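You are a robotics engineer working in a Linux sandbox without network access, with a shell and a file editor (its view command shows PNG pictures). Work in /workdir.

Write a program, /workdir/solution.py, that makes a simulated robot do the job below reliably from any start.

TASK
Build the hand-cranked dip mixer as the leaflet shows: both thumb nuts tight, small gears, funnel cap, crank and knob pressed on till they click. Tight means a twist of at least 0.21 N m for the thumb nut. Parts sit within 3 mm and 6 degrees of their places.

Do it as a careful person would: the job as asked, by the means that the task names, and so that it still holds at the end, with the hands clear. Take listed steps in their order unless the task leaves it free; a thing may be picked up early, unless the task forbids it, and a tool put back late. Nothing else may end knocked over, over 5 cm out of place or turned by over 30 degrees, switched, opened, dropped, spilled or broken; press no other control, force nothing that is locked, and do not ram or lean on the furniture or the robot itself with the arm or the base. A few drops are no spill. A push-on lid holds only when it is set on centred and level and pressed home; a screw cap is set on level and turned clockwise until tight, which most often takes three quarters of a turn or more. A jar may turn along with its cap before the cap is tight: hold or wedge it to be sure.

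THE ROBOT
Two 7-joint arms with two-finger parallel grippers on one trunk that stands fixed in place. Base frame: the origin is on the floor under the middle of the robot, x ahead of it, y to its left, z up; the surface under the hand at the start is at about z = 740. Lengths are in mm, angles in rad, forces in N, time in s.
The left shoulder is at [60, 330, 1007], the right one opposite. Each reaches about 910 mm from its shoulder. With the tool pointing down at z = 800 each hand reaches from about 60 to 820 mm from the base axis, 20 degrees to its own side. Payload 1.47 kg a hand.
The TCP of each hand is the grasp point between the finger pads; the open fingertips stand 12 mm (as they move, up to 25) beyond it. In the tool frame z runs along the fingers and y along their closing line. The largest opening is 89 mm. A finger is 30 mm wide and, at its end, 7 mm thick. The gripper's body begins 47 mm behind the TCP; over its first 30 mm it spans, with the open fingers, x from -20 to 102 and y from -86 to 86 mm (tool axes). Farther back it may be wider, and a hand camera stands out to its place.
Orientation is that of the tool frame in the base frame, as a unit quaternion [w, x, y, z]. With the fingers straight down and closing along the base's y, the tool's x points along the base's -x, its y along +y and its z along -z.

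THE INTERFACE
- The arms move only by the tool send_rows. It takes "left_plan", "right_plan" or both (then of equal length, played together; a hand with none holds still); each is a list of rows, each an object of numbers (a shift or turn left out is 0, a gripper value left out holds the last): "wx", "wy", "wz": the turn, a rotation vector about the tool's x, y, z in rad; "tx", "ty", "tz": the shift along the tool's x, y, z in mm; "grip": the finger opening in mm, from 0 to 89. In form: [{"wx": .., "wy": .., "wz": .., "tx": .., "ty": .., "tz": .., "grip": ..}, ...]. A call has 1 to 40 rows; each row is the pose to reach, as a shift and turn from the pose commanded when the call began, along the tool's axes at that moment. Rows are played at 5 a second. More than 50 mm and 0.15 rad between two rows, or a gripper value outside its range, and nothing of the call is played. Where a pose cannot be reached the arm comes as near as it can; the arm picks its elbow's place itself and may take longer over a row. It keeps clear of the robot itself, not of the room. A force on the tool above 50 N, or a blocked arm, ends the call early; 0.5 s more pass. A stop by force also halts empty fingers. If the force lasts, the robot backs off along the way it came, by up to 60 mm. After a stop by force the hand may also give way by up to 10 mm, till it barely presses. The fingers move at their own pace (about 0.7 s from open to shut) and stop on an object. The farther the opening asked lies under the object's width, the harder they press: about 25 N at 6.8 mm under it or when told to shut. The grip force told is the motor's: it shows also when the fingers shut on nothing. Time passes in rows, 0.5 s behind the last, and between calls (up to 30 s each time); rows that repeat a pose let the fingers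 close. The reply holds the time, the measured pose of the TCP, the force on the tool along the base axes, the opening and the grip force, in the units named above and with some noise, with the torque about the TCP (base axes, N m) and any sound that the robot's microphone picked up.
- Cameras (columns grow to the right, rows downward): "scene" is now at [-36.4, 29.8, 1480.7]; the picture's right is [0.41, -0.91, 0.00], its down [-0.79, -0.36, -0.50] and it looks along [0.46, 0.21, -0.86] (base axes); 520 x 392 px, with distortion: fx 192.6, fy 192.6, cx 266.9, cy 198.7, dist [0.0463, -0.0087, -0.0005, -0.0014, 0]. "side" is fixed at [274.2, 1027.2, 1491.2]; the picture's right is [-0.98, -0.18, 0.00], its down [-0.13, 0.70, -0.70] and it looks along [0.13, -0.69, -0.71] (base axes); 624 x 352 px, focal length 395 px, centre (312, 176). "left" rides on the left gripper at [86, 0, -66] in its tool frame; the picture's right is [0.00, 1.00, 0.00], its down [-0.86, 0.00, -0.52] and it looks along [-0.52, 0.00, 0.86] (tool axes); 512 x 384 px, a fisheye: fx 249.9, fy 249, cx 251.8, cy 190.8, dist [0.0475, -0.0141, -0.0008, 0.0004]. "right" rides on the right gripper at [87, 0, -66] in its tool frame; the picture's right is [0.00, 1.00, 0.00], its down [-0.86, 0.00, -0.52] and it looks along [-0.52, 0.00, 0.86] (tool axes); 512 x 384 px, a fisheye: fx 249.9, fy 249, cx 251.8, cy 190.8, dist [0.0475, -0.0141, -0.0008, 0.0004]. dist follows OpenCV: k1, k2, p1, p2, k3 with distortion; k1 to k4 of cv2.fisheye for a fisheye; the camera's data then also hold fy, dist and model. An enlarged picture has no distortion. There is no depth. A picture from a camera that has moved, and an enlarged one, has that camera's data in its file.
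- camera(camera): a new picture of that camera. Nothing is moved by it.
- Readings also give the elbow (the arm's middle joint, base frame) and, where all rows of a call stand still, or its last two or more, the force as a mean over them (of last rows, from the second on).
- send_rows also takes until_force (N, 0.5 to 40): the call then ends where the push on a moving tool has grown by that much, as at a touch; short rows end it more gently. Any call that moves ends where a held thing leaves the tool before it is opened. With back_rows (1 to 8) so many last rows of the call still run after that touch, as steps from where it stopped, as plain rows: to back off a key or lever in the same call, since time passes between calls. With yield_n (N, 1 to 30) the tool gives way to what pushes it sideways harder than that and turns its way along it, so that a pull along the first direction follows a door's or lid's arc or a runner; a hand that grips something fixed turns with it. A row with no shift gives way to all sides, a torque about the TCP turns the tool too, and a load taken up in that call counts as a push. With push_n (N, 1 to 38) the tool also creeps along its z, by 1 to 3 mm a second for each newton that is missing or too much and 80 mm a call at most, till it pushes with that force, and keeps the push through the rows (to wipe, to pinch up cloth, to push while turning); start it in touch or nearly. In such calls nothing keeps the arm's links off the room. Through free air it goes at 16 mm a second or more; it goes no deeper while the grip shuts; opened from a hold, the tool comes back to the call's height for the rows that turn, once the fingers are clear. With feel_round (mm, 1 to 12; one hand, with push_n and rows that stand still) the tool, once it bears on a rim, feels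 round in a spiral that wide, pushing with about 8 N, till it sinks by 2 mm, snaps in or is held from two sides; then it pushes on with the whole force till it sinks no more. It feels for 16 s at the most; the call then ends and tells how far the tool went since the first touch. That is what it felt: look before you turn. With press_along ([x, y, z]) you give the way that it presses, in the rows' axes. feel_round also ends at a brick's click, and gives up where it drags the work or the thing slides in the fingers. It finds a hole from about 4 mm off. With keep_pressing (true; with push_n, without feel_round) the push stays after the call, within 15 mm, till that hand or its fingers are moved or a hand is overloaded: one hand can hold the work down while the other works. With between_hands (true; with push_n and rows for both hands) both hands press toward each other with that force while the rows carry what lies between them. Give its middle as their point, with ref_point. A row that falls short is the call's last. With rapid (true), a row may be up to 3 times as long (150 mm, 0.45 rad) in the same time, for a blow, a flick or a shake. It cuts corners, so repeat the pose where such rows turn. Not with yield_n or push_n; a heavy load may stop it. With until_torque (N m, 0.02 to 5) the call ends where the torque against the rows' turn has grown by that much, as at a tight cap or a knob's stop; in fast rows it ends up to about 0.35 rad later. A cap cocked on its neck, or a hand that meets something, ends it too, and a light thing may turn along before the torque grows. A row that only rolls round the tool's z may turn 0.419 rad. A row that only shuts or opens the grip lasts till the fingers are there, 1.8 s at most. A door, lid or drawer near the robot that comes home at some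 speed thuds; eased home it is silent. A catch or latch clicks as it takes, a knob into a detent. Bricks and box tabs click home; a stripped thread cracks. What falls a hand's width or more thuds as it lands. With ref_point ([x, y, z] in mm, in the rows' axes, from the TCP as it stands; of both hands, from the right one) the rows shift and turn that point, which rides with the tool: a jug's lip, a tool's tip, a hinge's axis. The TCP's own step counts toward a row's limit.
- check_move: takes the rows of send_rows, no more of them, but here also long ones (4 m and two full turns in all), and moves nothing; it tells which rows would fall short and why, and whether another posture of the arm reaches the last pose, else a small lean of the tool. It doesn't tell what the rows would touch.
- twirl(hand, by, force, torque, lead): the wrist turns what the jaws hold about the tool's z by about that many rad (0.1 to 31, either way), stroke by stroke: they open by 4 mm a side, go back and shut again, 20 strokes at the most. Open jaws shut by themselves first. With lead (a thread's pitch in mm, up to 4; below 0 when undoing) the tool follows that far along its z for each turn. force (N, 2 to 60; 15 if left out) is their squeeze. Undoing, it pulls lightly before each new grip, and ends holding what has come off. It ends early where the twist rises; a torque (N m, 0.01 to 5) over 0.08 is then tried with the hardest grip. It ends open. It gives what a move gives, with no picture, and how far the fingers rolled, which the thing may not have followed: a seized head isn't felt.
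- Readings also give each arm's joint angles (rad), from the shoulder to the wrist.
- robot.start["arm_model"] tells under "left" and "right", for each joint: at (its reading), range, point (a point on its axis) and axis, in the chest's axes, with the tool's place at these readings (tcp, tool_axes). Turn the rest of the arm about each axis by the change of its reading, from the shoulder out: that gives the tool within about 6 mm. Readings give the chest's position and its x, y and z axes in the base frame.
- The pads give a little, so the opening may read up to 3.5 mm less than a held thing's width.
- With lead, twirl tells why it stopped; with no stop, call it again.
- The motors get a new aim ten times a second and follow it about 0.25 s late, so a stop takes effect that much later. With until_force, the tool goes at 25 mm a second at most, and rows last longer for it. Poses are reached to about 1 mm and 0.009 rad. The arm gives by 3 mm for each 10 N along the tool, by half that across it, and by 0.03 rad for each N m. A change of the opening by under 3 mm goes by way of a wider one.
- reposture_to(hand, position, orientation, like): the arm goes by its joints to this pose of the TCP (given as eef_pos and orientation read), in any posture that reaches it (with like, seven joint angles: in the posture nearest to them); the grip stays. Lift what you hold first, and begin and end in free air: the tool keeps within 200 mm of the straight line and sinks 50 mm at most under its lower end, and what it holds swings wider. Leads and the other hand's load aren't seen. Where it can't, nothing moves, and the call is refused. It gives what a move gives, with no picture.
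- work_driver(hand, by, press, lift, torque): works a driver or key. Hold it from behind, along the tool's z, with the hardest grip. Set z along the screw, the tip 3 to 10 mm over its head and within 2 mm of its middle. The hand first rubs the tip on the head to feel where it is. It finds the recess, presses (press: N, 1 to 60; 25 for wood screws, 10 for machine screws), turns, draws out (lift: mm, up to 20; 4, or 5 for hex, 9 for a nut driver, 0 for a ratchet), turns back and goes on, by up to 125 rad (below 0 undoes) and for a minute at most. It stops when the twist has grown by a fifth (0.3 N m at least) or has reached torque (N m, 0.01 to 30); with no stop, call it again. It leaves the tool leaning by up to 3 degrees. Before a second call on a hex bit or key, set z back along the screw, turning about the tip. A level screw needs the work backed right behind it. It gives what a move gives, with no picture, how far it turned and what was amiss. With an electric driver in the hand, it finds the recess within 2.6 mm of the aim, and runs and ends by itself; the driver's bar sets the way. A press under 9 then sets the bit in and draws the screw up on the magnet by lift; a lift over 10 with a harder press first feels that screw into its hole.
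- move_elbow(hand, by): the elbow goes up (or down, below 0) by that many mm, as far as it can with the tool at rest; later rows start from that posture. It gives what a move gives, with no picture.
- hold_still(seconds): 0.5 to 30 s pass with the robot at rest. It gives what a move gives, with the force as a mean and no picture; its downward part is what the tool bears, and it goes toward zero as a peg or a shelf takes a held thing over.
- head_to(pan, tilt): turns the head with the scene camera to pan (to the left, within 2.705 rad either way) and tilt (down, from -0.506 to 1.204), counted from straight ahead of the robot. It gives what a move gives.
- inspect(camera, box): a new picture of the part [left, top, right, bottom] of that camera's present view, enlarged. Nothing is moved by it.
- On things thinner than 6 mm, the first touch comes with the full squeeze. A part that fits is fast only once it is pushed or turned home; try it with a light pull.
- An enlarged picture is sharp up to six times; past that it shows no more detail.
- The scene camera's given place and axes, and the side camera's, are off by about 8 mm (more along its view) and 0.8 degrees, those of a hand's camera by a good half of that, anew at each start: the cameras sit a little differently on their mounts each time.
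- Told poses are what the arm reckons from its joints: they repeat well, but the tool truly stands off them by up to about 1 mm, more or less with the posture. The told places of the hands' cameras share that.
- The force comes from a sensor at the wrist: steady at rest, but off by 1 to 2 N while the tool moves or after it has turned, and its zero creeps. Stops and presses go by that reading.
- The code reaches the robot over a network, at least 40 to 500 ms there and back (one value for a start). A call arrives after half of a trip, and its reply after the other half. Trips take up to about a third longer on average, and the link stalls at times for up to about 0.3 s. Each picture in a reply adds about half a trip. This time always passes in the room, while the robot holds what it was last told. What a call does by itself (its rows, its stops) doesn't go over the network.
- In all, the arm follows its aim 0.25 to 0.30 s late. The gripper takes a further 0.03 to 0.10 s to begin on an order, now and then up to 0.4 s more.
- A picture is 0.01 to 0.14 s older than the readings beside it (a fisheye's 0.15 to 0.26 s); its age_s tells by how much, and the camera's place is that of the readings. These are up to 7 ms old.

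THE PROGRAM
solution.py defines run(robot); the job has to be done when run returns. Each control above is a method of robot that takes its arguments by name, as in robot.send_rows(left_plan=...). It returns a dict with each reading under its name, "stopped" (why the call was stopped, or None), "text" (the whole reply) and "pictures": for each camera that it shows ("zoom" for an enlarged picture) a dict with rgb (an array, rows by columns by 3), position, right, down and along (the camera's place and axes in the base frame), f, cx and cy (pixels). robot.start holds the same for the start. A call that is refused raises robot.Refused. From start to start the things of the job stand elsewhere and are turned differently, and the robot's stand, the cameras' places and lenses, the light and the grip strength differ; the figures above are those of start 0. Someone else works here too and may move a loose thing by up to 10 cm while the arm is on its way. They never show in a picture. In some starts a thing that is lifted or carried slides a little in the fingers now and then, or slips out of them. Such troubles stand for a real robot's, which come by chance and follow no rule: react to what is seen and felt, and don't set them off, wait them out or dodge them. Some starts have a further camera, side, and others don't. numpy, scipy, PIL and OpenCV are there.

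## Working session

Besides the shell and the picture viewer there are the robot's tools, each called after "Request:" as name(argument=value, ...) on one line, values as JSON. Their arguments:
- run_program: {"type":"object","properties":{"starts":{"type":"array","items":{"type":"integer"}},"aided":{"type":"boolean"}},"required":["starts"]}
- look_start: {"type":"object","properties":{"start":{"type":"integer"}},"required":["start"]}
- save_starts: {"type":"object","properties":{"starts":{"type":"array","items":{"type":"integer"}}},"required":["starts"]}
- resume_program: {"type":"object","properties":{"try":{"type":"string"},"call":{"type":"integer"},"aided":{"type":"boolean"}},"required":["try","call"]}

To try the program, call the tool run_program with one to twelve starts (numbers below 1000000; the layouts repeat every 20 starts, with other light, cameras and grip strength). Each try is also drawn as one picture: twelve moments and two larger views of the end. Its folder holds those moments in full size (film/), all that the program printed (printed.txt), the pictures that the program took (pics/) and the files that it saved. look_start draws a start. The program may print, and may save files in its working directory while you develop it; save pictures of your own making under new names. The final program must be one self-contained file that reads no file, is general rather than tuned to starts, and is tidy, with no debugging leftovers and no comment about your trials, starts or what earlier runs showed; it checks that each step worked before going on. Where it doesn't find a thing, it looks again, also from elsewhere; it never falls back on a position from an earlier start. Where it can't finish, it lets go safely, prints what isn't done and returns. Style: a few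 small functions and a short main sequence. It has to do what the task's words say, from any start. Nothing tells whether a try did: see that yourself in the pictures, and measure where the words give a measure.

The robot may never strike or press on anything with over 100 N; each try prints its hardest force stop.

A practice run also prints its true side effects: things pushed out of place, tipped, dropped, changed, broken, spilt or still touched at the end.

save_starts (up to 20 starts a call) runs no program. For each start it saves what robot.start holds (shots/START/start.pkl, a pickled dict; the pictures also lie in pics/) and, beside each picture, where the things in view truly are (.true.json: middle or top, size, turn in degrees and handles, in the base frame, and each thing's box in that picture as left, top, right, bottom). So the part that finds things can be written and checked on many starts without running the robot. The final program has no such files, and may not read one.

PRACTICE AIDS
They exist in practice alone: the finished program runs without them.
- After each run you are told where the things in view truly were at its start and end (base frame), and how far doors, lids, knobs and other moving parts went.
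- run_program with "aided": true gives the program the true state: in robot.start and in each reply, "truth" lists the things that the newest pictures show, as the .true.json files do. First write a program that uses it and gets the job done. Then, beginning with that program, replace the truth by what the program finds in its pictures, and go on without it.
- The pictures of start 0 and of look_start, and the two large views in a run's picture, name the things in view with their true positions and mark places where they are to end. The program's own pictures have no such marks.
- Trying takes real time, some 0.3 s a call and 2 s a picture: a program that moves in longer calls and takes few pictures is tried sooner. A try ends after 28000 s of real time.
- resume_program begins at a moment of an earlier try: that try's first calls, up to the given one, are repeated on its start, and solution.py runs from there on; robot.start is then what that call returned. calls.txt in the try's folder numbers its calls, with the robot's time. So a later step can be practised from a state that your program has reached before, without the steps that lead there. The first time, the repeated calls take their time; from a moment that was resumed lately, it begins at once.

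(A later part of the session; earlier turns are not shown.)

```bash
cd /workdir; ls -la . src dev runs | head -120; wc -l src/*.py
```

```text
.:
total 72
drwxr-xr-x  9 agent agent  4096 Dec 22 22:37 .
drwxr-xr-x 22 root  root   4096 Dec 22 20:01 ..
drwxr-xr-x  2 agent agent  4096 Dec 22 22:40 __pycache__
drwxr-xr-x  3 agent agent  4096 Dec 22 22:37 dev
drwxr-xr-x  2 agent agent  4096 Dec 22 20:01 pics
drwxr-xr-x 34 agent agent  4096 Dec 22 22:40 runs
drwxr-xr-x 22 agent agent  4096 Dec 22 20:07 shots
-rw-r--r--  1 agent agent 30769 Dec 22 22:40 solution.py
drwxr-xr-x  2 agent agent  4096 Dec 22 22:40 src
drwxr-xr-x  3 agent agent  4096 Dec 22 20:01 start0

dev:
total 88316
drwxr-xr-x 3 agent agent     4096 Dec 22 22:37 .
drwxr-xr-x 9 agent agent     4096 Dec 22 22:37 ..
drwxr-xr-x 2 agent agent     4096 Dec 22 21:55 S
-rw-r--r-- 1 agent agent  3609264 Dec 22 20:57 all0.png
-rw-r--r-- 1 agent agent  3586250 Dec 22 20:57 all1.png
-rw-r--r-- 1 agent agent     2457 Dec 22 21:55 ba.py
-rw-r--r-- 1 agent agent     5058 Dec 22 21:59 base_lib.py
-rwxr-xr-x 1 agent agent      162 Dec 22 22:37 build.sh
-rw-r--r-- 1 agent agent     3493 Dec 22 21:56 cal_ba.pkl
-rw-r--r-- 1 agent agent     2645 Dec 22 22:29 circ.py
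-rw-r--r-- 1 agent agent     1085 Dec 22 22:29 circ2.py
-rw-r--r-- 1 agent agent 48799665 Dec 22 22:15 close12.pkl
-rw-r--r-- 1 agent agent     1730 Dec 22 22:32 col.py
-rw-r--r-- 1 agent agent     8205 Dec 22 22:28 d12.pkl
-rw-r--r-- 1 agent agent     4574 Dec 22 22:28 dims.py
-rw-r--r-- 1 agent agent     7094 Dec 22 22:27 fing.pkl
-rw-r--r-- 1 agent agent     2770 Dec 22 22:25 fing.py
-rw-r--r-- 1 agent agent      515 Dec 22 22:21 fv.py
-rw-r--r-- 1 agent agent      913 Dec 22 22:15 g.py
-rw-r--r-- 1 agent agent     3182 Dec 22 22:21 gba.py
-rw-r--r-- 1 agent agent     2703 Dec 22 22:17 j12.pkl
-rw-r--r-- 1 agent agent     3885 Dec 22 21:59 kin.py
-rw-r--r-- 1 agent agent      991 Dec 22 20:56 leaf.py
-rw-r--r-- 1 agent agent  4716297 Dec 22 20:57 leafA.png
-rw-r--r-- 1 agent agent  1322083 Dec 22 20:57 leafAs.png
-rw-r--r-- 1 agent agent  3108252 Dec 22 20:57 leafB.png
-rw-r--r-- 1 agent agent      634 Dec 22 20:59 lf.py
-rw-r--r-- 1 agent agent     1275 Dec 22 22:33 lib.py
-rw-r--r-- 1 agent agent  3069886 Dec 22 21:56 m0.png
-rw-r--r-- 1 agent agent  3144815 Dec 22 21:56 m1.png
-rw-r--r-- 1 agent agent  3153371 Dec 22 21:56 m2.png
-rw-r--r-- 1 agent agent  3127691 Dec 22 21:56 m3.png
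-rw-r--r-- 1 agent agent  3205214 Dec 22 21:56 m4.png
-rw-r--r-- 1 agent agent     2041 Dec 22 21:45 mini.py
-rw-r--r-- 1 agent agent     1015 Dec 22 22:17 models0.py
-rw-r--r-- 1 agent agent     1007 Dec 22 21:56 mosaic.py
-rw-r--r-- 1 agent agent     7016 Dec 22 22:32 mounts.pkl
-rw-r--r-- 1 agent agent   619054 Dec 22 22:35 o.png
-rw-r--r-- 1 agent agent  2577383 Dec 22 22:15 o1.png
-rw-r--r-- 1 agent agent  2702729 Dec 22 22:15 o2.png
-rw-r--r-- 1 agent agent     1312 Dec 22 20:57 ortho.py
-rw-r--r-- 1 agent agent     1431 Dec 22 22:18 rz.py
-rw-r--r-- 1 agent agent      480 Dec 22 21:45 sheet.py
-rw-r--r-- 1 agent agent  1175408 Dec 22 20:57 t1.png
-rw-r--r-- 1 agent agent  1078118 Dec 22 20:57 t2.png
-rw-r--r-- 1 agent agent  1185123 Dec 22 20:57 t3.png
-rw-r--r-- 1 agent agent     1166 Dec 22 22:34 t_fix.py
-rw-r--r-- 1 agent agent      738 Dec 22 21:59 t_ik.py
-rw-r--r-- 1 agent agent      999 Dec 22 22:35 t_leaf.py
-rw-r--r-- 1 agent agent      716 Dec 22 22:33 t_map.py
-rw-r--r-- 1 agent agent      595 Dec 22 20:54 tab.py
-rw-r--r-- 1 agent agent     2866 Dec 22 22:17 tomo.py
-rw-r--r-- 1 agent agent    50984 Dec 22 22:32 truth.pkl
-rw-r--r-- 1 agent agent     1698 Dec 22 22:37 x_survey.py

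runs:
total 136
drwxr-xr-x 34 agent agent 4096 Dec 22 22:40 .
drwxr-xr-x  9 agent agent 4096 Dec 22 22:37 ..
drwxr-xr-x  3 agent agent 4096 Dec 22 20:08 002_start1
drwxr-xr-x  4 agent agent 4096 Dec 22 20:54 003_start0
drwxr-xr-x  4 agent agent 4096 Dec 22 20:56 004_start0
drwxr-xr-x  4 agent agent 4096 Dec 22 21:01 005_start0
drwxr-xr-x  4 agent agent 4096 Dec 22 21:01 005_start1
drwxr-xr-x  4 agent agent 4096 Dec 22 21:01 005_start2
drwxr-xr-x  4 agent agent 4096 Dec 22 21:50 006_start0
drwxr-xr-x  4 agent agent 4096 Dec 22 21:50 006_start1
drwxr-xr-x  4 agent agent 4096 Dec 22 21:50 006_start10
drwxr-xr-x  4 agent agent 4096 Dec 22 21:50 006_start11
drwxr-xr-x  4 agent agent 4096 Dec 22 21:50 006_start2
drwxr-xr-x  4 agent agent 4096 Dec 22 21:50 006_start3
drwxr-xr-x  4 agent agent 4096 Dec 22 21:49 006_start4
drwxr-xr-x  4 agent agent 4096 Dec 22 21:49 006_start5
drwxr-xr-x  4 agent agent 4096 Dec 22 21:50 006_start6
drwxr-xr-x  4 agent agent 4096 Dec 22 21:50 006_start7
drwxr-xr-x  4 agent agent 4096 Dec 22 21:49 006_start8
drwxr-xr-x  4 agent agent 4096 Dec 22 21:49 006_start9
drwxr-xr-x  4 agent agent 4096 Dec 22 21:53 007_start12
drwxr-xr-x  4 agent agent 4096 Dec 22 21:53 007_start13
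drwxr-xr-x  4 agent agent 4096 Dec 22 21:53 007_start14
drwxr-xr-x  4 agent agent 4096 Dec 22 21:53 007_start15
drwxr-xr-x  4 agent agent 4096 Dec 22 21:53 007_start16
drwxr-xr-x  4 agent agent 4096 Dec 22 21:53 007_start17
drwxr-xr-x  4 agent agent 4096 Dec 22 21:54 007_start18
drwxr-xr-x  4 agent agent 4096 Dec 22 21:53 007_start19
drwxr-xr-x  4 agent agent 4096 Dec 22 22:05 008_start12
drwxr-xr-x  4 agent agent 4096 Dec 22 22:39 009_start20
drwxr-xr-x  4 agent agent 4096 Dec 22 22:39 009_start23
drwxr-xr-x  4 agent agent 4096 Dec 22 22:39 009_start26
drwxr-xr-x  4 agent agent 4096 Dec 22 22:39 009_start38
drwxr-xr-x  4 agent agent 4096 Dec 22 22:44 010_start38

src:
total 48
drwxr-xr-x 2 agent agent 4096 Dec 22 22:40 .
drwxr-xr-x 9 agent agent 4096 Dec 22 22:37 ..
-rw-r--r-- 1 agent agent 1294 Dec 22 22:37 a_geom.py
-rw-r--r-- 1 agent agent 5680 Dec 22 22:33 b_shape.py
-rw-r--r-- 1 agent agent 2550 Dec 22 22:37 c_parts.py
-rw-r--r-- 1 agent agent 5488 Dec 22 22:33 d_view.py
-rw-r--r-- 1 agent agent 6904 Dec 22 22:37 e_map.py
-rw-r--r-- 1 agent agent 7155 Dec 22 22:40 f_arm.py
   62 src/a_geom.py
  113 src/b_shape.py
   34 src/c_parts.py
  102 src/d_view.py
  111 src/e_map.py
  133 src/f_arm.py
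  555 total
```

```bash
cd /workdir; cat src/a_geom.py src/b_shape.py src/c_parts.py
```

```text
import itertools

import cv2
import numpy as np
from scipy import ndimage
from scipy.spatial import cKDTree
from scipy.spatial.transform import Rotation

# ---------------------------------------------------------------- poses (4 x 4, mm and rad)

X, Y, Z = np.eye(3)
TABLE = 740.0
CHANCE = np.random.default_rng(0)


def pose(shift=(0, 0, 0), turn=(0, 0, 0)):
    T = np.eye(4)
    T[:3, :3] = cv2.Rodrigues(np.array(turn, float))[0]
    T[:3, 3] = shift
    return T


DOWN = pose(turn=np.pi * Y)
inv = np.linalg.inv


def unit(v):
    return v / (np.linalg.norm(v, axis=-1, keepdims=True) + 1e-12)


def circle(count):
    return np.arange(count) * 2 * np.pi / count


def apply(T, points):
    return points @ T[:3, :3].T + T[:3, 3]


def turn_of(T):
    return Rotation.from_matrix(T[:3, :3]).as_rotvec()


def yaw_of(T):
    return np.arctan2(T[1, 0], T[0, 0])


def angle(a, b):
    return np.arccos(np.clip(unit(a) @ unit(b), -1, 1))


def raised(T, dz):
    return pose(dz * Z) @ T


def turned(T, turn, point):
    """T turned about a point, both given in the base frame."""
    return pose(point, turn) @ pose(-np.asarray(point)) @ T


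def gap(A, B):
    """Distance and angle between two poses."""
    return np.linalg.norm(A[:3, 3] - B[:3, 3]), np.linalg.norm(turn_of(inv(A) @ B))


# ---------------------------------------------------------------- shapes of the parts

def lathe(*profile, at=(0, 0)):
    """A turned solid; the profile lists radius, height, radius, height, ... from the bottom up."""
    return 'lathe', np.array(at, float), np.reshape(profile, (-1, 2)).astype(float)


def prism(outline, bottom, top):
    return 'prism', np.array(outline, float), (bottom, top)


def wire(*points):
    return 'wire', np.array(points, float), None


def oblong(half_x, half_y, corner=0.0, at=(0, 0)):
    arc = np.linspace(0, np.pi / 2, 7 if corner else 1)
    return np.vstack([np.c_[np.cos(arc + k * np.pi / 2), np.sin(arc + k * np.pi / 2)] * corner
                      + np.multiply(signs, (half_x - corner, half_y - corner))
                      for k, signs in enumerate(((1, 1), (-1, 1), (-1, -1), (1, -1)))]) + at


def lobed(count, radii):
    """An outline with count equal teeth, each given as (share of the pitch, radius) pairs."""
    share, radius = np.transpose(radii)
    turn = (np.arange(count)[:, None] + share).ravel() * 2 * np.pi / count
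    return np.c_[np.cos(turn), np.sin(turn)] * np.tile(radius, count)[:, None]


def along(path, spacing):
    """Evenly spread points on a polyline, with their tangents."""
    steps = np.diff(path, axis=0)
    ends = np.r_[0, np.cumsum(np.linalg.norm(steps, axis=1))]
    count = max(1, int(ends[-1] / spacing))
    s = (np.arange(count) + 0.5) * ends[-1] / count
    i = np.searchsorted(ends, s) - 1
    return np.hstack([path[i] + unit(steps[i]) * (s - ends[i])[:, None], unit(steps[i])])


class Shape:
    """Solids less bores: their edges for fitting, and their bulk for hiding and for clearance."""
    CELL = 0.5

    def __init__(self, solids, bores=(), bulk=()):
        self.solids = solids
        self.round = all(kind == 'lathe' and not plan.any() for kind, plan, _ in solids)
        paths = [path for piece in (*solids, *bores) for path in self.rims(piece)]
        corners = np.vstack(paths + [path for piece in bulk for path in self.rims(piece)])
        self.low, self.high = corners.min(0), corners.max(0)
        self.centre, self.radius = (self.low + self.high) / 2, np.linalg.norm(self.high - self.low) / 2
        self.spacing = self.radius ** 0.5 / 3.5
        self.edges = np.vstack([along(path, self.spacing) for path in paths])
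        self.origin = self.low - 2
        grid = self.fill((*solids, *bulk), bores)
        self.core = ndimage.binary_erosion(grid)
        skin = np.argwhere(grid & ~self.core)
        self.skin = skin[np.unique(skin // 5 @ [10 ** 6, 10 ** 3, 1], return_index=True)[1]] * self.CELL + self.origin

    @staticmethod
    def rims(piece):
        kind, plan, heights = piece
        if kind == 'wire':
            return [plan]
        if kind == 'prism':
            return [np.c_[np.vstack([plan, plan[:1]]), np.full(len(plan) + 1, z)] for z in heights]
        turn = np.linspace(0, 2 * np.pi, 145)
        return [np.c_[plan + r * np.c_[np.cos(turn), np.sin(turn)], np.full(145, z)] for r, z in heights]

    def fill(self, solids, bores):
        nx, ny, nz = np.ceil((self.high + 2 - self.origin) / self.CELL).astype(int)
        layers = np.zeros((nz, ny, nx), np.uint8)
        cells = lambda xy: np.round((xy - self.origin[:2]) / self.CELL * 16).astype(np.int32)
        for layer, z in zip(layers, self.origin[2] + self.CELL * np.arange(nz)):
            for value, pieces in ((1, solids), (0, bores)):
                for kind, plan, heights in pieces:
                    if kind == 'prism' and heights[0] <= z <= heights[1]:
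                        cv2.fillPoly(layer, [cells(plan)], value, shift=4)
                    elif kind == 'lathe' and heights[0, 1] <= z <= heights[-1, 1]:
                        r = np.interp(z, heights[:, 1], heights[:, 0]) / self.CELL + 0.5 - value
                        cv2.circle(layer, cells(plan).tolist(), int(16 * r), value, -1, shift=4)
        return layers.T > 0

    def contains(self, points):
        cells = np.clip(np.rint((points - self.origin) / self.CELL).astype(int), 0, np.array(self.core.shape) - 1)
        return self.core[cells[..., 0], cells[..., 1], cells[..., 2]]

    def hides(self, points, eye):
        """Which of the points this shape hides from the eye, all in its own frame."""
        rays = unit(eye - points)
        with np.errstate(divide='ignore', invalid='ignore'):
            bounds = np.sort([(self.low - points) / rays, (self.high - points) / rays], axis=0)
        near, far = np.maximum(bounds[0].max(1), 0.5), bounds[1].min(1)
        hidden = far > near
        if hidden.any():
            reach = np.linspace(near[hidden], far[hidden], 64).T
            hidden[hidden] = self.contains(points[hidden, None] + rays[hidden, None] * reach[..., None]).any(1)
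        return hidden

    def outline(self, eye):
        """Points and tangents of the edges and of the round walls' contours that the eye sees."""
        lines = [self.edges]
        for _, axis, profile in (piece for piece in self.solids if piece[0] == 'lathe'):
            dx, dy = eye[:2] - axis
            for (r0, z0), (r1, z1) in zip(profile, profile[1:]):
                lean = (r0 + (r1 - r0) * (eye[2] - z0) / max(z1 - z0, 1e-6)) / (np.hypot(dx, dy) + 1e-6)
                for side in (-1, 1) if z1 - z0 > 2 and abs(lean) < 1 else ():
                    turn = np.arctan2(dy, dx) + side * np.arccos(lean)
                    out = np.array([np.cos(turn), np.sin(turn)])
                    lines.append(along(np.array([[*axis + r0 * out, z0], [*axis + r1 * out, z1]]), self.spacing))
        lines = np.vstack(lines)
        return lines[~self.hides(lines[:, :3], eye)]


def holes(thickness, *places):
    return [lathe(r, 0, r, thickness, at=(x, y)) for r, x, y in places]


POSTS, WHISKS, AXLE, SPOUT = ((-72, 0), (72, 0)), ((-17.5, -10), (17.5, -10)), (0, 30.7), (0, -36)

SHAPES = dict(
    base=Shape([prism(oblong(95, 62, 22), 4, 11), lathe(38.5, 15, 38.5, 20),
                *(lathe(9, 15, 9, 96, 3.9, 96, 3.9, 144.5, 2.9, 146, at=post) for post in POSTS)],
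               bulk=[prism(oblong(92, 59, 20), 0, 15)]),
    ring=Shape([lathe(47.8, 0, 47.8, 14)], [lathe(40.6, 0, 40.6, 11.5, 42.2, 14)]),
    bowl=Shape([lathe(37.8, 0, 39.3, 14, 49.2, 50, 51, 70.5)], [lathe(35.4, 5, 46.5, 50, 48.5, 70.5)]),
    deck=Shape([prism(oblong(90, 58, at=(0, 4)), 0, 7), lathe(6, 7, 6, 42, 4, 44, at=AXLE)],
               holes(7, *((4.7, *post) for post in POSTS), *((13, *whisk) for whisk in WHISKS), (7.5, *SPOUT))),
    whisk=Shape([lathe(2.5, 38, 2.5, 64, 11.5, 64, 11.5, 71.5, 15.8, 71.5, 15.8, 74.5, 5.9, 74.5, 5.9, 89, 4.4, 91)],
                bulk=[lathe(3, 0, 10, 7, 10, 27, 2.5, 38)]),
    small_gear=Shape([lathe(10.1, 9, 10.1, 17.7, 9.3, 19)], bulk=[lathe(15.5, 0, 15.5, 8, 10, 12)]),
    washer=Shape([lathe(14.8, 0, 14.8, 5.2)], [lathe(6.4, 0, 6.4, 4.2, 7.2, 5.2)]),
    drive_gear=Shape([lathe(26.5, 9, 11, 9, 11, 39.7, 9.4, 41.8, 7, 41.8, 7, 53.3, 5.2, 56)], bulk=[lathe(32, 0, 32, 7, 26, 8.5)]),
    sleeve=Shape([lathe(9.8, 0, 9.8, 24)], [lathe(5.4, 0, 4.5, 1.3, 4.5, 22.7, 5.4, 24)]),
    cover=Shape([prism(oblong(90, 56, at=(0, 4)), 0, 4), prism(oblong(5.7, 10, 2, at=(0, 1.3)), 4, 21)],
                holes(4, *((4.8, *post) for post in POSTS), (12, *AXLE), (7.3, *SPOUT))),
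    nut=Shape([lathe(14.1, 4.5, 14.1, 17)], [lathe(4, 0, 4, 17)], bulk=[lathe(9, 0, 9, 5)]),
    funnel=Shape([lathe(6, 0, 6, 37, 10, 37, 10, 41, 20.7, 52, 20.7, 60.2, 19.7, 61.5)], [lathe(4, 41, 17.1, 52, 17.1, 61.5)]),
    cap=Shape([lathe(24.6, 0, 24.6, 10.5, 23.6, 12)]),
    crank=Shape([lathe(13, 0, 13, 18, 11.8, 19.3), lathe(9, 11.5, 9, 19.3, 5, 19.3, 5, 34.5, 3.4, 37, at=(55, 0)),
                 prism(oblong(19, 7.6, at=(31, 0)), 12, 18.6)]),
    knob=Shape([lathe(11.2, 0, 11.2, 19, 12.3, 24.5, 11.3, 29.7, 8, 32.5)]),
    rack=Shape([prism(oblong(110.5, 24), 70, 78)], holes(78, (13.2, -75, 0), (13.2, 0, 0), (13.2, 75, 0)),
               bulk=[prism(oblong(110.5, 24), 0, 70), prism(oblong(113, 34), 0, 7)]),
    leaflet=Shape([wire((-210, 130, 3), (-210, 0, 3), (210, 0, 3), (210, 130, 3)), wire((-200, 93, 3), (200, 93, 3))],
                  bulk=[prism(oblong(210, 148.5, at=(0, 148.5)), 0, 2)]))
```

```bash
cd /workdir; cat src/d_view.py src/e_map.py
```

```text
# ---------------------------------------------------------------- pictures, and fitting shapes to them

class View:
    """An enlarged picture of a hand's camera; blockers are (shape, pose) pairs that may hide things."""

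    def __init__(self, picture, mount, blockers=()):
        axes = np.transpose([picture[name] for name in ('right', 'down', 'along')])
        self.told = pose(picture['position'], Rotation.from_matrix(axes).as_rotvec())
        self.f, self.middle = picture['f'], np.array([picture['cx'], picture['cy']])
        self.rgb, self.mount, self.blockers, self.gradients = picture['rgb'], mount, list(blockers), {}

    @property
    def T(self):
        return self.told @ self.mount

    def pixels(self, points):
        local = apply(inv(self.T), points)
        return (self.f * local[..., :2] / np.maximum(local[..., 2:], 1) + self.middle).astype(np.float32)

    def shows(self, points):
        pixels = self.pixels(points)
        seen = ((pixels > 4) & (pixels < np.array(self.rgb.shape[1::-1]) - 4)).all(-1)
        for shape, T in self.blockers:
            seen[seen] = ~shape.hides(apply(inv(T), points[seen]), (inv(T) @ self.T)[:3, 3])
        return seen

    def slopes(self, pixels, across, blur):
        """How steeply the colour changes across the given directions, more than along them."""
        level = max(0, round(2 * np.log2(blur / 0.8)))
        if level not in self.gradients:
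            smooth = cv2.GaussianBlur(self.rgb.astype(np.float32), None, 0.8 * 2 ** (level / 2))
            pair = [cv2.Sobel(smooth, -1, 1 - k, k, scale=2 ** (level / 2) / 8) for k in (0, 1)]
            self.gradients = {level: (pair, 0.7 + 2 * np.median(np.linalg.norm(pair[0][::7, ::7], axis=2)))}
        pair, noise = self.gradients[level]
        gx, gy = (cv2.remap(g, pixels, None, cv2.INTER_LINEAR) for g in pair)
        u, v = across.T[:, :, None, None]
        return np.maximum(np.linalg.norm(gx * u + gy * v, axis=2) - np.linalg.norm(gx * v - gy * u, axis=2), 0) / noise


def edge_profiles(view, shape, T, reach):
    """The visible edge points, their normals, and how edge-like the picture is along these (0 to 1)."""
    eye = view.T[:3, 3]
    lines = shape.outline(apply(inv(T), eye))
    lines = lines[view.shows(apply(T, lines[:, :3]))]
    if len(lines) < 10:
        return None
    points = apply(T, lines[:, :3])
    normals = unit(np.cross(lines[:, 3:] @ T[:3, :3].T, points - eye))
    pixel = np.mean(np.linalg.norm(points - eye, axis=1)) / view.f
    step = max(reach / 16, 0.7 * pixel)
    pixels = view.pixels(points[:, None] + normals[:, None] * np.arange(-20, 21)[:, None] * step)
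    slopes = ndimage.white_tophat(view.slopes(pixels, unit(pixels[:, -1] - pixels[:, 0]), step / pixel), (1, 11))
    profiles = slopes / np.hypot(ndimage.maximum_filter1d(slopes, 7), 1.5)
    profiles[:, [0, -1]] = 0
    return points, normals / step, profiles


def best_change(profiles, effects, spread, so_far):
    """The change that puts most edge points on edges, by a random search that narrows down.

    effects tells how many profile steps each point moves for each number of the change."""
    starts = np.arange(len(profiles))[:, None] * 41
    changes = np.zeros((len(spread), 1))
    for size in 6 * 0.68 ** np.arange(11):
        root = np.linalg.cholesky(inv(effects.T @ effects / len(effects) / size ** 2 + np.diag(spread ** -2.0)))
        parents = changes[:, CHANCE.integers(changes.shape[1], size=200)]
        changes = np.c_[changes, parents + root @ CHANCE.normal(size=parents.shape) * CHANCE.uniform(0.1, 0.8, 200)]
        whole, part = np.divmod(np.clip(effects @ changes + 20, 0, 39.99).astype(np.float32), 1)
        whole = starts + whole.astype(int)
        match = np.mean(profiles.take(whole) * (1 - part) + profiles.take(whole + 1) * part, axis=0)
        order = np.argsort(0.015 * np.log1p(((so_far + changes.T) / spread) ** 2).sum(1) - match)
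        changes = changes[:, order[:12]]
    return changes[:, 0], match[order[0]]


def fit(shape, T, views, spread, reaches, frame=None):
    """The pose near T that suits the views best, and the share of the shape's edges found there.

    spread: how far it may shift along and turn about the axes of frame (six numbers). With six more
    for the camera's mount, the mount that the views share is corrected in place."""
    frame = pose(apply(T, shape.centre)) if frame is None else frame
    spread, total, match, start = np.array(spread, float), np.zeros(len(spread)), 0.0, T
    for reach in reaches:
        profiles, effects = [], []
        for view in views:
            if found := edge_profiles(view, shape, T, reach):
                points, normals, profile = found
                effect = [sign * np.c_[normals @ F[:3, :3], np.cross(points - F[:3, 3], normals) @ F[:3, :3]]
                          for sign, F in ((1, pose(frame[:3, :3] @ total[:3]) @ frame), (-1, view.T))]
                profiles.append(profile)
                effects.append(np.hstack(effect)[:, :len(spread)])
        if not profiles:
            return T, 0.0
        some = CHANCE.permutation(sum(map(len, profiles)))[:50 * len(spread) + 200]
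        change, match = best_change(np.vstack(profiles)[some], np.vstack(effects)[some], spread, total)
        total += change
        T = frame @ pose(total[:3], total[3:6]) @ inv(frame) @ start
        if len(spread) > 6:
            views[0].mount[:] = views[0].mount @ pose(change[6:9], change[9:])
    return T, match


# ---------------------------------------------------------------- the table seen from above

# Brightness, red less green and green less blue, relative to the table: middle and tolerance of each.
COLOURS = dict(red=((0.8, 1.05, 0.05), (0.5, 0.3, 0.15)), orange=((1.0, 0.6, 0.37), (0.5, 0.13, 0.2)),
               green=((1.05, -0.27, 0.07), (0.45, 0.11, 0.12)), black=((0.4, 0.0, -0.1), (0.25, 0.12, 0.2)),
               pale=((1.8, 0.0, -0.05), (0.5, 0.08, 0.1)), metal=((1.5, 0.0, -0.08), (0.7, 0.08, 0.1)),
               wood=((1.15, 0.3, 0.2), (0.5, 0.12, 0.12)), glass=((0.85, -0.05, -0.08), (0.2, 0.05, 0.05)))


def table_colour(views):
    pixels = np.vstack([view.rgb[::8, ::8].reshape(-1, 3) for view in views]).astype(float)
    return np.median(pixels[(np.ptp(pixels, axis=1) < 0.33 * pixels.max(1)) & (pixels.max(1) > 60)], axis=0)


class Map:
    """Edges and colours on which several views agree, in level layers of a grid over the table."""
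    CELL, RISE = 2.0, 2.5

    def __init__(self, views, low, high):
        self.views, self.low, self.layers = views, np.array(low, float), {}
        self.size = (np.subtract(high, low) / self.CELL).astype(int)
        self.flat = [self.flatten(view, table_colour([v for v in views if v.mount is view.mount])) for view in views]

    def flatten(self, view, grey):
        """The view as if taken straight down, a pixel to the millimetre on the table: edges and colours."""
        T = view.T
        corner = np.array([[u, v, 1] for u in (0, 512) for v in (0, 512)]) - [*view.middle, 0]
        rays = (corner / [view.f, view.f, 1]) @ T[:3, :3].T
        height = T[2, 3] - TABLE
        spots = np.clip(rays[:, :2] / np.maximum(-rays[:, 2:], 0.1), -1.2, 1.2) * height
        start, size = spots.min(0), np.ptp(spots, axis=0).astype(int)
        x, y = np.meshgrid(*map(np.arange, size), indexing='ij')
        pixels = view.pixels(np.dstack([x, y, 0 * x]) + [*(start + T[:2, 3]), TABLE])
        rgb = cv2.remap(view.rgb / grey, pixels, None, cv2.INTER_LINEAR, borderMode=cv2.BORDER_REPLICATE).astype(np.float32)
        valid = ((pixels > 2) & (pixels < 509)).all(2)
        smooth = cv2.GaussianBlur(np.sqrt(rgb + 0.1), None, 0.9)
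        slope = cv2.Sobel(smooth, -1, 0, 1) + 1j * cv2.Sobel(smooth, -1, 1, 0)
        power = np.sum(np.abs(slope) ** 2, axis=2)
        edges = np.sum(slope ** 2, axis=2) / (0.5 * power + 0.5 * cv2.dilate(power, np.ones((3, 3))) + 0.008)
        bright = rgb.mean(2) + 1e-3
        colour = np.dstack([bright, -np.diff(rgb, axis=2) / bright[..., None]])
        shrink = lambda image: cv2.blur((image * valid[..., None]).astype(np.float32), (2, 2))
        return T[:3, 3], start - 0.5, shrink(np.dstack([edges.real, edges.imag, valid])), shrink(np.dstack([colour, valid]))

    def blend(self, level, which):
        """The mean of the views' edges (which = 0) or colours (1) in one layer, and the number of views."""
        total = np.zeros((*self.size, 3 + which), np.float32)
        for eye, start, *images in self.flat:
            scale = (eye[2] - TABLE) / (eye[2] - TABLE - level * self.RISE)
            first = (self.low - eye[:2]) * scale - start
            warp = np.array([[self.CELL * scale, 0, first[1]], [0, self.CELL * scale, first[0]]])
            total += cv2.warpAffine(images[which], warp, self.size[::-1], flags=cv2.INTER_LINEAR | cv2.WARP_INVERSE_MAP)
        return total[..., :-1] / np.maximum(total[..., -1:], 1.5 - which), total[..., -1]

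    def layer(self, level, channel):
        """One layer, flattened and padded: an edge direction (0 to 7) or the likeness to a named colour."""
        if (level, channel) not in self.layers:
            values = self.blend(level, channel in COLOURS)[0]
            if channel in COLOURS:
                new = {name: np.clip(2 - np.abs((values - middle) / width).astype(np.float32).max(2), 0, 1)
                       for name, (middle, width) in COLOURS.items()}
            else:
                new = {k: values @ np.float32([np.cos(k * np.pi / 4), np.sin(k * np.pi / 4)]) for k in range(8)}
            for key, image in new.items():
                self.layers[level, key] = np.pad((60 * image).astype(np.int8).ravel(), 130 * self.size[1])
        return self.layers[level, channel]

    def mean_of(self, points, channels):
        """For every cell: the mean of the layers' values at these points, were the cell their origin."""
        total = np.zeros(self.size.prod(), np.int16)
        cells = np.rint((points - TABLE * Z) / [self.CELL, self.CELL, self.RISE]).astype(int)
        for (i, j, level), channel in zip(cells.tolist(), channels):
            first = (130 + i) * self.size[1] + j
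            total += self.layer(level, channel)[first:first + len(total)]
        return total.reshape(self.size) / np.float32(60 * len(points))

    def candidates(self, shape, colour, tilts, yaws, heights, count):
        """The poses in which the shape, resting at one of the heights, suits the map best."""
        best, poses = np.zeros(self.size, np.float32), []
        which = np.zeros(self.size, int)
        for tilt in tilts:
            R = pose(turn=tilt) @ pose(-shape.centre)
            lines, faces = top_view(shape, R)
            lift = TABLE - apply(R, shape.skin)[:, 2].min()
            for yaw, height in itertools.product(yaws if np.any(tilt) or not shape.round else [0], heights):
                T = pose((lift + height) * Z, yaw * Z) @ R
                tangents = lines[:, 3:] @ T[:3, :3].T
                directions = np.rint(np.arctan2(tangents[:, 1], tangents[:, 0]) * 8 / np.pi + 4).astype(int) % 8
                score = (self.mean_of(apply(T, lines[:, :3]), directions.tolist())
                         * (0.15 + self.mean_of(apply(T, faces), [colour] * len(faces))))
                which[score > best] = len(poses)
                best = np.maximum(best, score)
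                poses.append(T)
        peaks = np.argwhere((best == ndimage.maximum_filter(best, 7)) & (best > 0.08))
        peaks = sorted(map(tuple, peaks), key=lambda cell: -best[cell])[:count]
        return [(pose([*(self.low + self.CELL * np.array(cell)), 0]) @ poses[which[cell]], best[cell]) for cell in peaks]


def top_view(shape, R):
    """Some edge points and some face points of a shape, turned by R, that are seen from all round above."""
    eyes = apply(inv(R), np.array([[0, 0, 900], [300, 0, 900], [-300, 0, 900], [0, 300, 900], [0, -300, 900]]))
    lines = shape.outline(eyes[0])
    lines = lines[np.abs(lines[:, 3:] @ R[2, :3]) < 0.9]
    lines = lines[sum(shape.hides(lines[:, :3], eye) for eye in eyes) < 1]
    heights = shape.skin @ R[2, :3]
    faces = shape.skin[heights < heights.min() + 110]
    faces = faces[sum(shape.hides(faces, eye) for eye in eyes) < 1]
    pick = lambda rows, count: rows[np.linspace(0, len(rows) - 1, count).astype(int)]
    return pick(lines, 56), pick(faces, 18)
```

```bash
cd /workdir; cat src/f_arm.py dev/x_survey.py dev/lib.py dev/build.sh
```

```text
# ---------------------------------------------------------------- the arms

CAMERA = np.array([86.5, 0, -66])


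class Trouble(Exception):
    """A step did not go as planned, and has to be begun again."""


def tip_of(width):
    """How far the fingertips stand beyond the TCP."""
    return np.sqrt(55 ** 2 - (width / 2 - 9) ** 2) - 30


def hand_boxes(width):
    """Lower and upper corners of boxes round one half of the hand: finger, backing, knuckles, body, camera, wrist."""
    half, tip = width / 2, tip_of(width)
    return np.array([[(-15, half, tip - 42), (15, half + 7, tip)], [(-8, half, tip - 62), (8, half + 14, tip - 10)],
                     [(-13, half + 3, tip - 75), (13, half + 27, tip - 42)], [(-13, 0, -110), (13, half + 48, tip - 62)],
                     [(-38, 0, -160), (38, 54, -47)], [(-57, 0, -125), (110, 16, -62)], [(-52, 0, -300), (52, 52, -160)]])


def box_distance(points, boxes):
    outside = np.maximum(boxes[:, None, 0] - points, points - boxes[:, None, 1])
    return np.min(np.linalg.norm(np.maximum(outside, 0), axis=2) + np.minimum(outside.max(2), 0), initial=99)


def hand_clearance(T, width, points):
    """How far the hand at T keeps from the points and from the table."""
    boxes, local = hand_boxes(width), (points - T[:3, 3]) @ T[:3, :3]
    local = local[(np.abs(local - [25, 0, -130]) < [120, 130, 190]).all(1)]
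    local[:, 1] = np.abs(local[:, 1])
    lowest = T[2, 3] + (boxes * [T[2, 0], -abs(T[2, 1]), T[2, 2]]).min(1).sum(1).min()
    return min(box_distance(local, boxes), lowest - TABLE + 2)


FINGER = Shape([prism(oblong(17, 4.5, at=(0, 3.5)), -45, 1.2), prism(oblong(9, 7, at=(0, 8)), -45, -8.5),
                prism(oblong(15, 14, at=(0, 14)), -80, -40)])


class Arm:
    def __init__(self, robot, side):
        self.robot, self.side, self.mount = robot, side, np.eye(4)
        model, chest = robot.start['arm_model'][side], np.transpose(robot.start['chest axes'])
        self.points = np.array(model['point']) @ chest.T + robot.start['chest position']
        self.axes = unit(np.array(model['axis']) @ chest.T)
        self.rest, self.limits = np.array(model['at']), np.array(model['range'])
        self.read(robot.start)
        self.rest_tool = self.tool

    def read(self, reply):
        value = lambda name: np.array(reply[f'{self.side}_{name}'], float)
        self.tool = pose(value('eef_pos'), Rotation.from_quat(np.roll(value('orientation'), -1)).as_rotvec())
        self.joints, self.width, self.force = value('joint angles'), float(value('width')), value('contact_force')
        return reply

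    def chain(self, joints):
        """The tool's pose at these joint angles, and a point on each joint's axis with that axis."""
        T, points, axes = np.eye(4), [], []
        for point, axis, by in zip(self.points, self.axes, joints - self.rest):
            points.append(apply(T, point))
            axes.append(T[:3, :3] @ axis)
            step = pose(turn=axis * by)
            step[:3, 3] = point - step[:3, :3] @ point
            T = T @ step
        return T @ self.rest_tool, np.array(points), np.array(axes)

    def solve(self, goal):
        """Joint angles for the goal with the elbow up and room to move on, or None."""
        wrist = goal[:3, 3] - 247 * goal[:3, 2] - self.points[0]
        if np.linalg.norm(wrist) > 760:
            return None
        joints = np.array([np.arctan2(wrist[1], wrist[0]) * self.axes[0][2], 0, 0, 1.9, 0, 1.3, 0])
        T, _, axes = self.chain(joints)
        joints[6] = turn_of(goal @ inv(T)) @ axes[6]
        for _ in range(20):
            T, points, axes = self.chain(joints)
            error = np.r_[(goal[:3, 3] - T[:3, 3]) / 300, turn_of(goal @ inv(T))]
            if np.abs(error).max() < 2e-3:
                joints[6] = (joints[6] + np.pi) % (2 * np.pi) - np.pi
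                room = np.minimum(joints - self.limits[:, 0], self.limits[:, 1] - joints)
                return joints if (room > [0.2, 0.1, 0, 0.08, 0.2, 0.15, 0.25]).all() and joints[3] > 0.7 else None
            J = np.hstack([np.cross(axes, T[:3, 3] - points) / 300, axes]).T * [1, 1, 0, 1, 1, 1, 1]
            step = J.T @ np.linalg.solve(J @ J.T + 1e-3 * np.eye(6), error)
            joints += step * min(1, 0.5 / np.abs(step).max())
        return None

    def nearest(self, goals):
        """Of the goals that can be reached, the one that takes the least joint motion, and its joint angles."""
        options = [(goal, joints) for goal in goals if (joints := self.solve(goal)) is not None]
        return min(options, key=lambda option: np.linalg.norm(option[1] - self.joints), default=None)

    def jump(self, goal, joints):
        """Goes to the goal by the joints."""
        orientation = np.roll(Rotation.from_matrix(goal[:3, :3]).as_quat(), 1)
        return self.read(self.robot.reposture_to(hand=self.side, position=goal[:3, 3].tolist(),
                                                 orientation=orientation.tolist(), like=joints.tolist()))

    def move(self, goal, step=30, wait=0, grip=None, **options):
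        """Goes straight to the goal, by step mm a row, and stays there for wait more rows."""
        change = inv(self.tool) @ goal
        change = np.r_[change[:3, 3], turn_of(change)]
        count = min(40 - wait, 1 + int(max(np.linalg.norm(change[:3]) / step, np.linalg.norm(change[3:]) / 0.12)))
        rows = [dict(zip(('tx', 'ty', 'tz', 'wx', 'wy', 'wz'), (change * min(1, (k + 1) / count)).tolist()),
                     **({} if grip is None else {'grip': float(grip)})) for k in range(count + wait)]
        return self.read(self.robot.send_rows(**{self.side + '_plan': rows}, **options))

    def look(self, point, radius, blockers=(), settle=True):
        """An enlarged picture of what lies within radius of the point."""
        if settle:
            self.read(self.robot.hold_still(seconds=0.5))
        x, y, z = apply(inv(self.tool), point) - CAMERA
        right, down, ahead = y, -0.856 * x - 0.518 * z, -0.518 * x + 0.856 * z
        aside = np.hypot(right, down) + 1e-6
        half = np.clip(255 * radius / np.hypot(aside, ahead), 40, 180)
        middle = np.array([252, 191]) + np.array([right, down]) / aside * 252 * np.arctan2(aside, ahead)
        middle = np.clip(middle, half, np.array([512, 384]) - half)
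        box = np.r_[middle - half, middle + half].astype(int).tolist()
        picture = self.robot.inspect(camera=self.side, box=box)['pictures']['zoom']
        finger = pose([0, self.width / 2, tip_of(self.width)])
        fingers = [(FINGER, self.tool @ pose(turn=turn * Z) @ finger) for turn in (0, np.pi)]
        return View(picture, self.mount, [*blockers, *fingers])

    def glance(self, eye, target):
        """A wide picture of the target from high above the table, with the fingers out of view."""
        lean = np.cross(-Z, unit(target - eye))
        option = self.nearest(pose(eye, lean) @ pose(turn=yaw * Z) @ DOWN @ pose(turn=0.245 * Y) @ pose(-CAMERA)
                              for yaw in circle(12))
        if option:
            self.jump(*option)
            return self.look(target, 0.455 * np.linalg.norm(target - eye))


def run(robot):
    import pickle,time
    np.set_printoptions(precision=2,suppress=True,linewidth=200)
    L,R=Arm(robot,'left'),Arm(robot,'right');out=[]
    def park(a):
        s=1 if a is L else -1
        a.jump(*a.nearest(pose([330,330*s+170*s,1060],y*Z)@DOWN for y in circle(12)))
    def keep(v,a,tag):
        if v is None: print('none',a.side);return
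        out.append(dict(tag=tag,hand=a.side,rgb=v.rgb,position=v.told[:3,3],right=v.told[:3,0],down=v.told[:3,1],along=v.told[:3,2],f=v.f,cx=v.middle[0],cy=v.middle[1],tool=a.tool,w=a.width))
    park(R);V=[]
    for a,ys in((L,(60,200,340,480,620)),(R,(-80,-220,-360))):
        for k,y in enumerate(ys):
            for x,ax in((270,250),(380,380),(490,530),(600,680))[::(-1)**k]:
                v=a.glance(np.array([x,y,1120.]),np.array([ax,y,TABLE]));keep(v,a,'survey');V.append(v)
        park(a)
    print('t',robot.hold_still(seconds=.5)['time_s'])
    t=[t for t in robot.start.get('truth',[]) if t['name']=='mixer base']
    c=np.array([*t[0]['centre'][:2],TABLE+60])
    for a in(L,R):
        out_=unit((c-a.points[0])*[1,1,0])
        for lean in(0,.2,.4,.6):
            poses=[[pose(c,lean*np.cross(out_,Z))@pose(turn=(np.arctan2(out_[1],out_[0])+np.pi+y)*Z)@DOWN@pose(-d*Z) for y in(-2.1,0,2.1)[::s]] for d,s in((150,1),(240,-1))]
            poses=[(T,a.solve(T)) for T in sum(poses,[])]
            if all(q is not None for _,q in poses): break
        print(a.side,lean,[q is not None for _,q in poses])
        for T,q in poses:
            if q is not None: a.jump(T,q);keep(a.look(c-30*Z,115),a,'cal')
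        park(a)
    print('t',robot.hold_still(seconds=.5)['time_s'])
    pickle.dump(out,open('P.pkl','wb'))
import glob,pickle,sys,time
for f in sorted(glob.glob('/workdir/src/*.py')): exec(compile(open(f).read(),f,'exec'))
np.set_printoptions(precision=2,suppress=True,linewidth=200)
cv2.setNumThreads(1)
NAMES={'bowl ring':'ring','dip bowl':'bowl','drive gear':'drive_gear','feed funnel':'funnel','gear cover':'cover','gear deck':'deck','mixer base':'base','mixer whisk':'whisk','small gear':'small_gear','spacer sleeve':'sleeve','thrust washer':'washer','thumb nut':'nut'}
def draw(v,shape,T,im=None,s=1,col=(0,255,255)):
    im=cv2.resize(v.rgb,None,fx=s,fy=s,interpolation=cv2.INTER_CUBIC) if im is None else im
    L=shape.outline(apply(inv(T),v.T[:3,3]));p=apply(T,L[:,:3]);p=p[v.shows(p)]
    for u in (v.pixels(p)+.5)*s-.5: cv2.circle(im,(u*16).astype(int).tolist(),12,col,-1,cv2.LINE_AA,4)
    return im
def survey(s):
    FM=pickle.load(open('/workdir/dev/mounts.pkl','rb'))
    return [View(p,FM[s,p['hand']]) for p in pickle.load(open(f'/workdir/dev/S/{s}.pkl','rb')) if p['tag']=='survey']
def grid(ims,n,sz=None,f='/workdir/dev/o.png'):
    ims=[cv2.resize(i,(sz,sz),interpolation=cv2.INTER_AREA) for i in ims] if sz else list(ims)
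    while len(ims)%n: ims.append(ims[0]*0)
    cv2.imwrite(f,np.vstack([np.hstack(ims[i:i+n]) for i in range(0,len(ims),n)])[...,::-1])
#!/bin/bash
# usage: dev/build.sh [extra dev files appended]
cd /workdir; cat src/*.py "$@" > solution.py; python3 -m py_compile solution.py && wc -l solution.py
```

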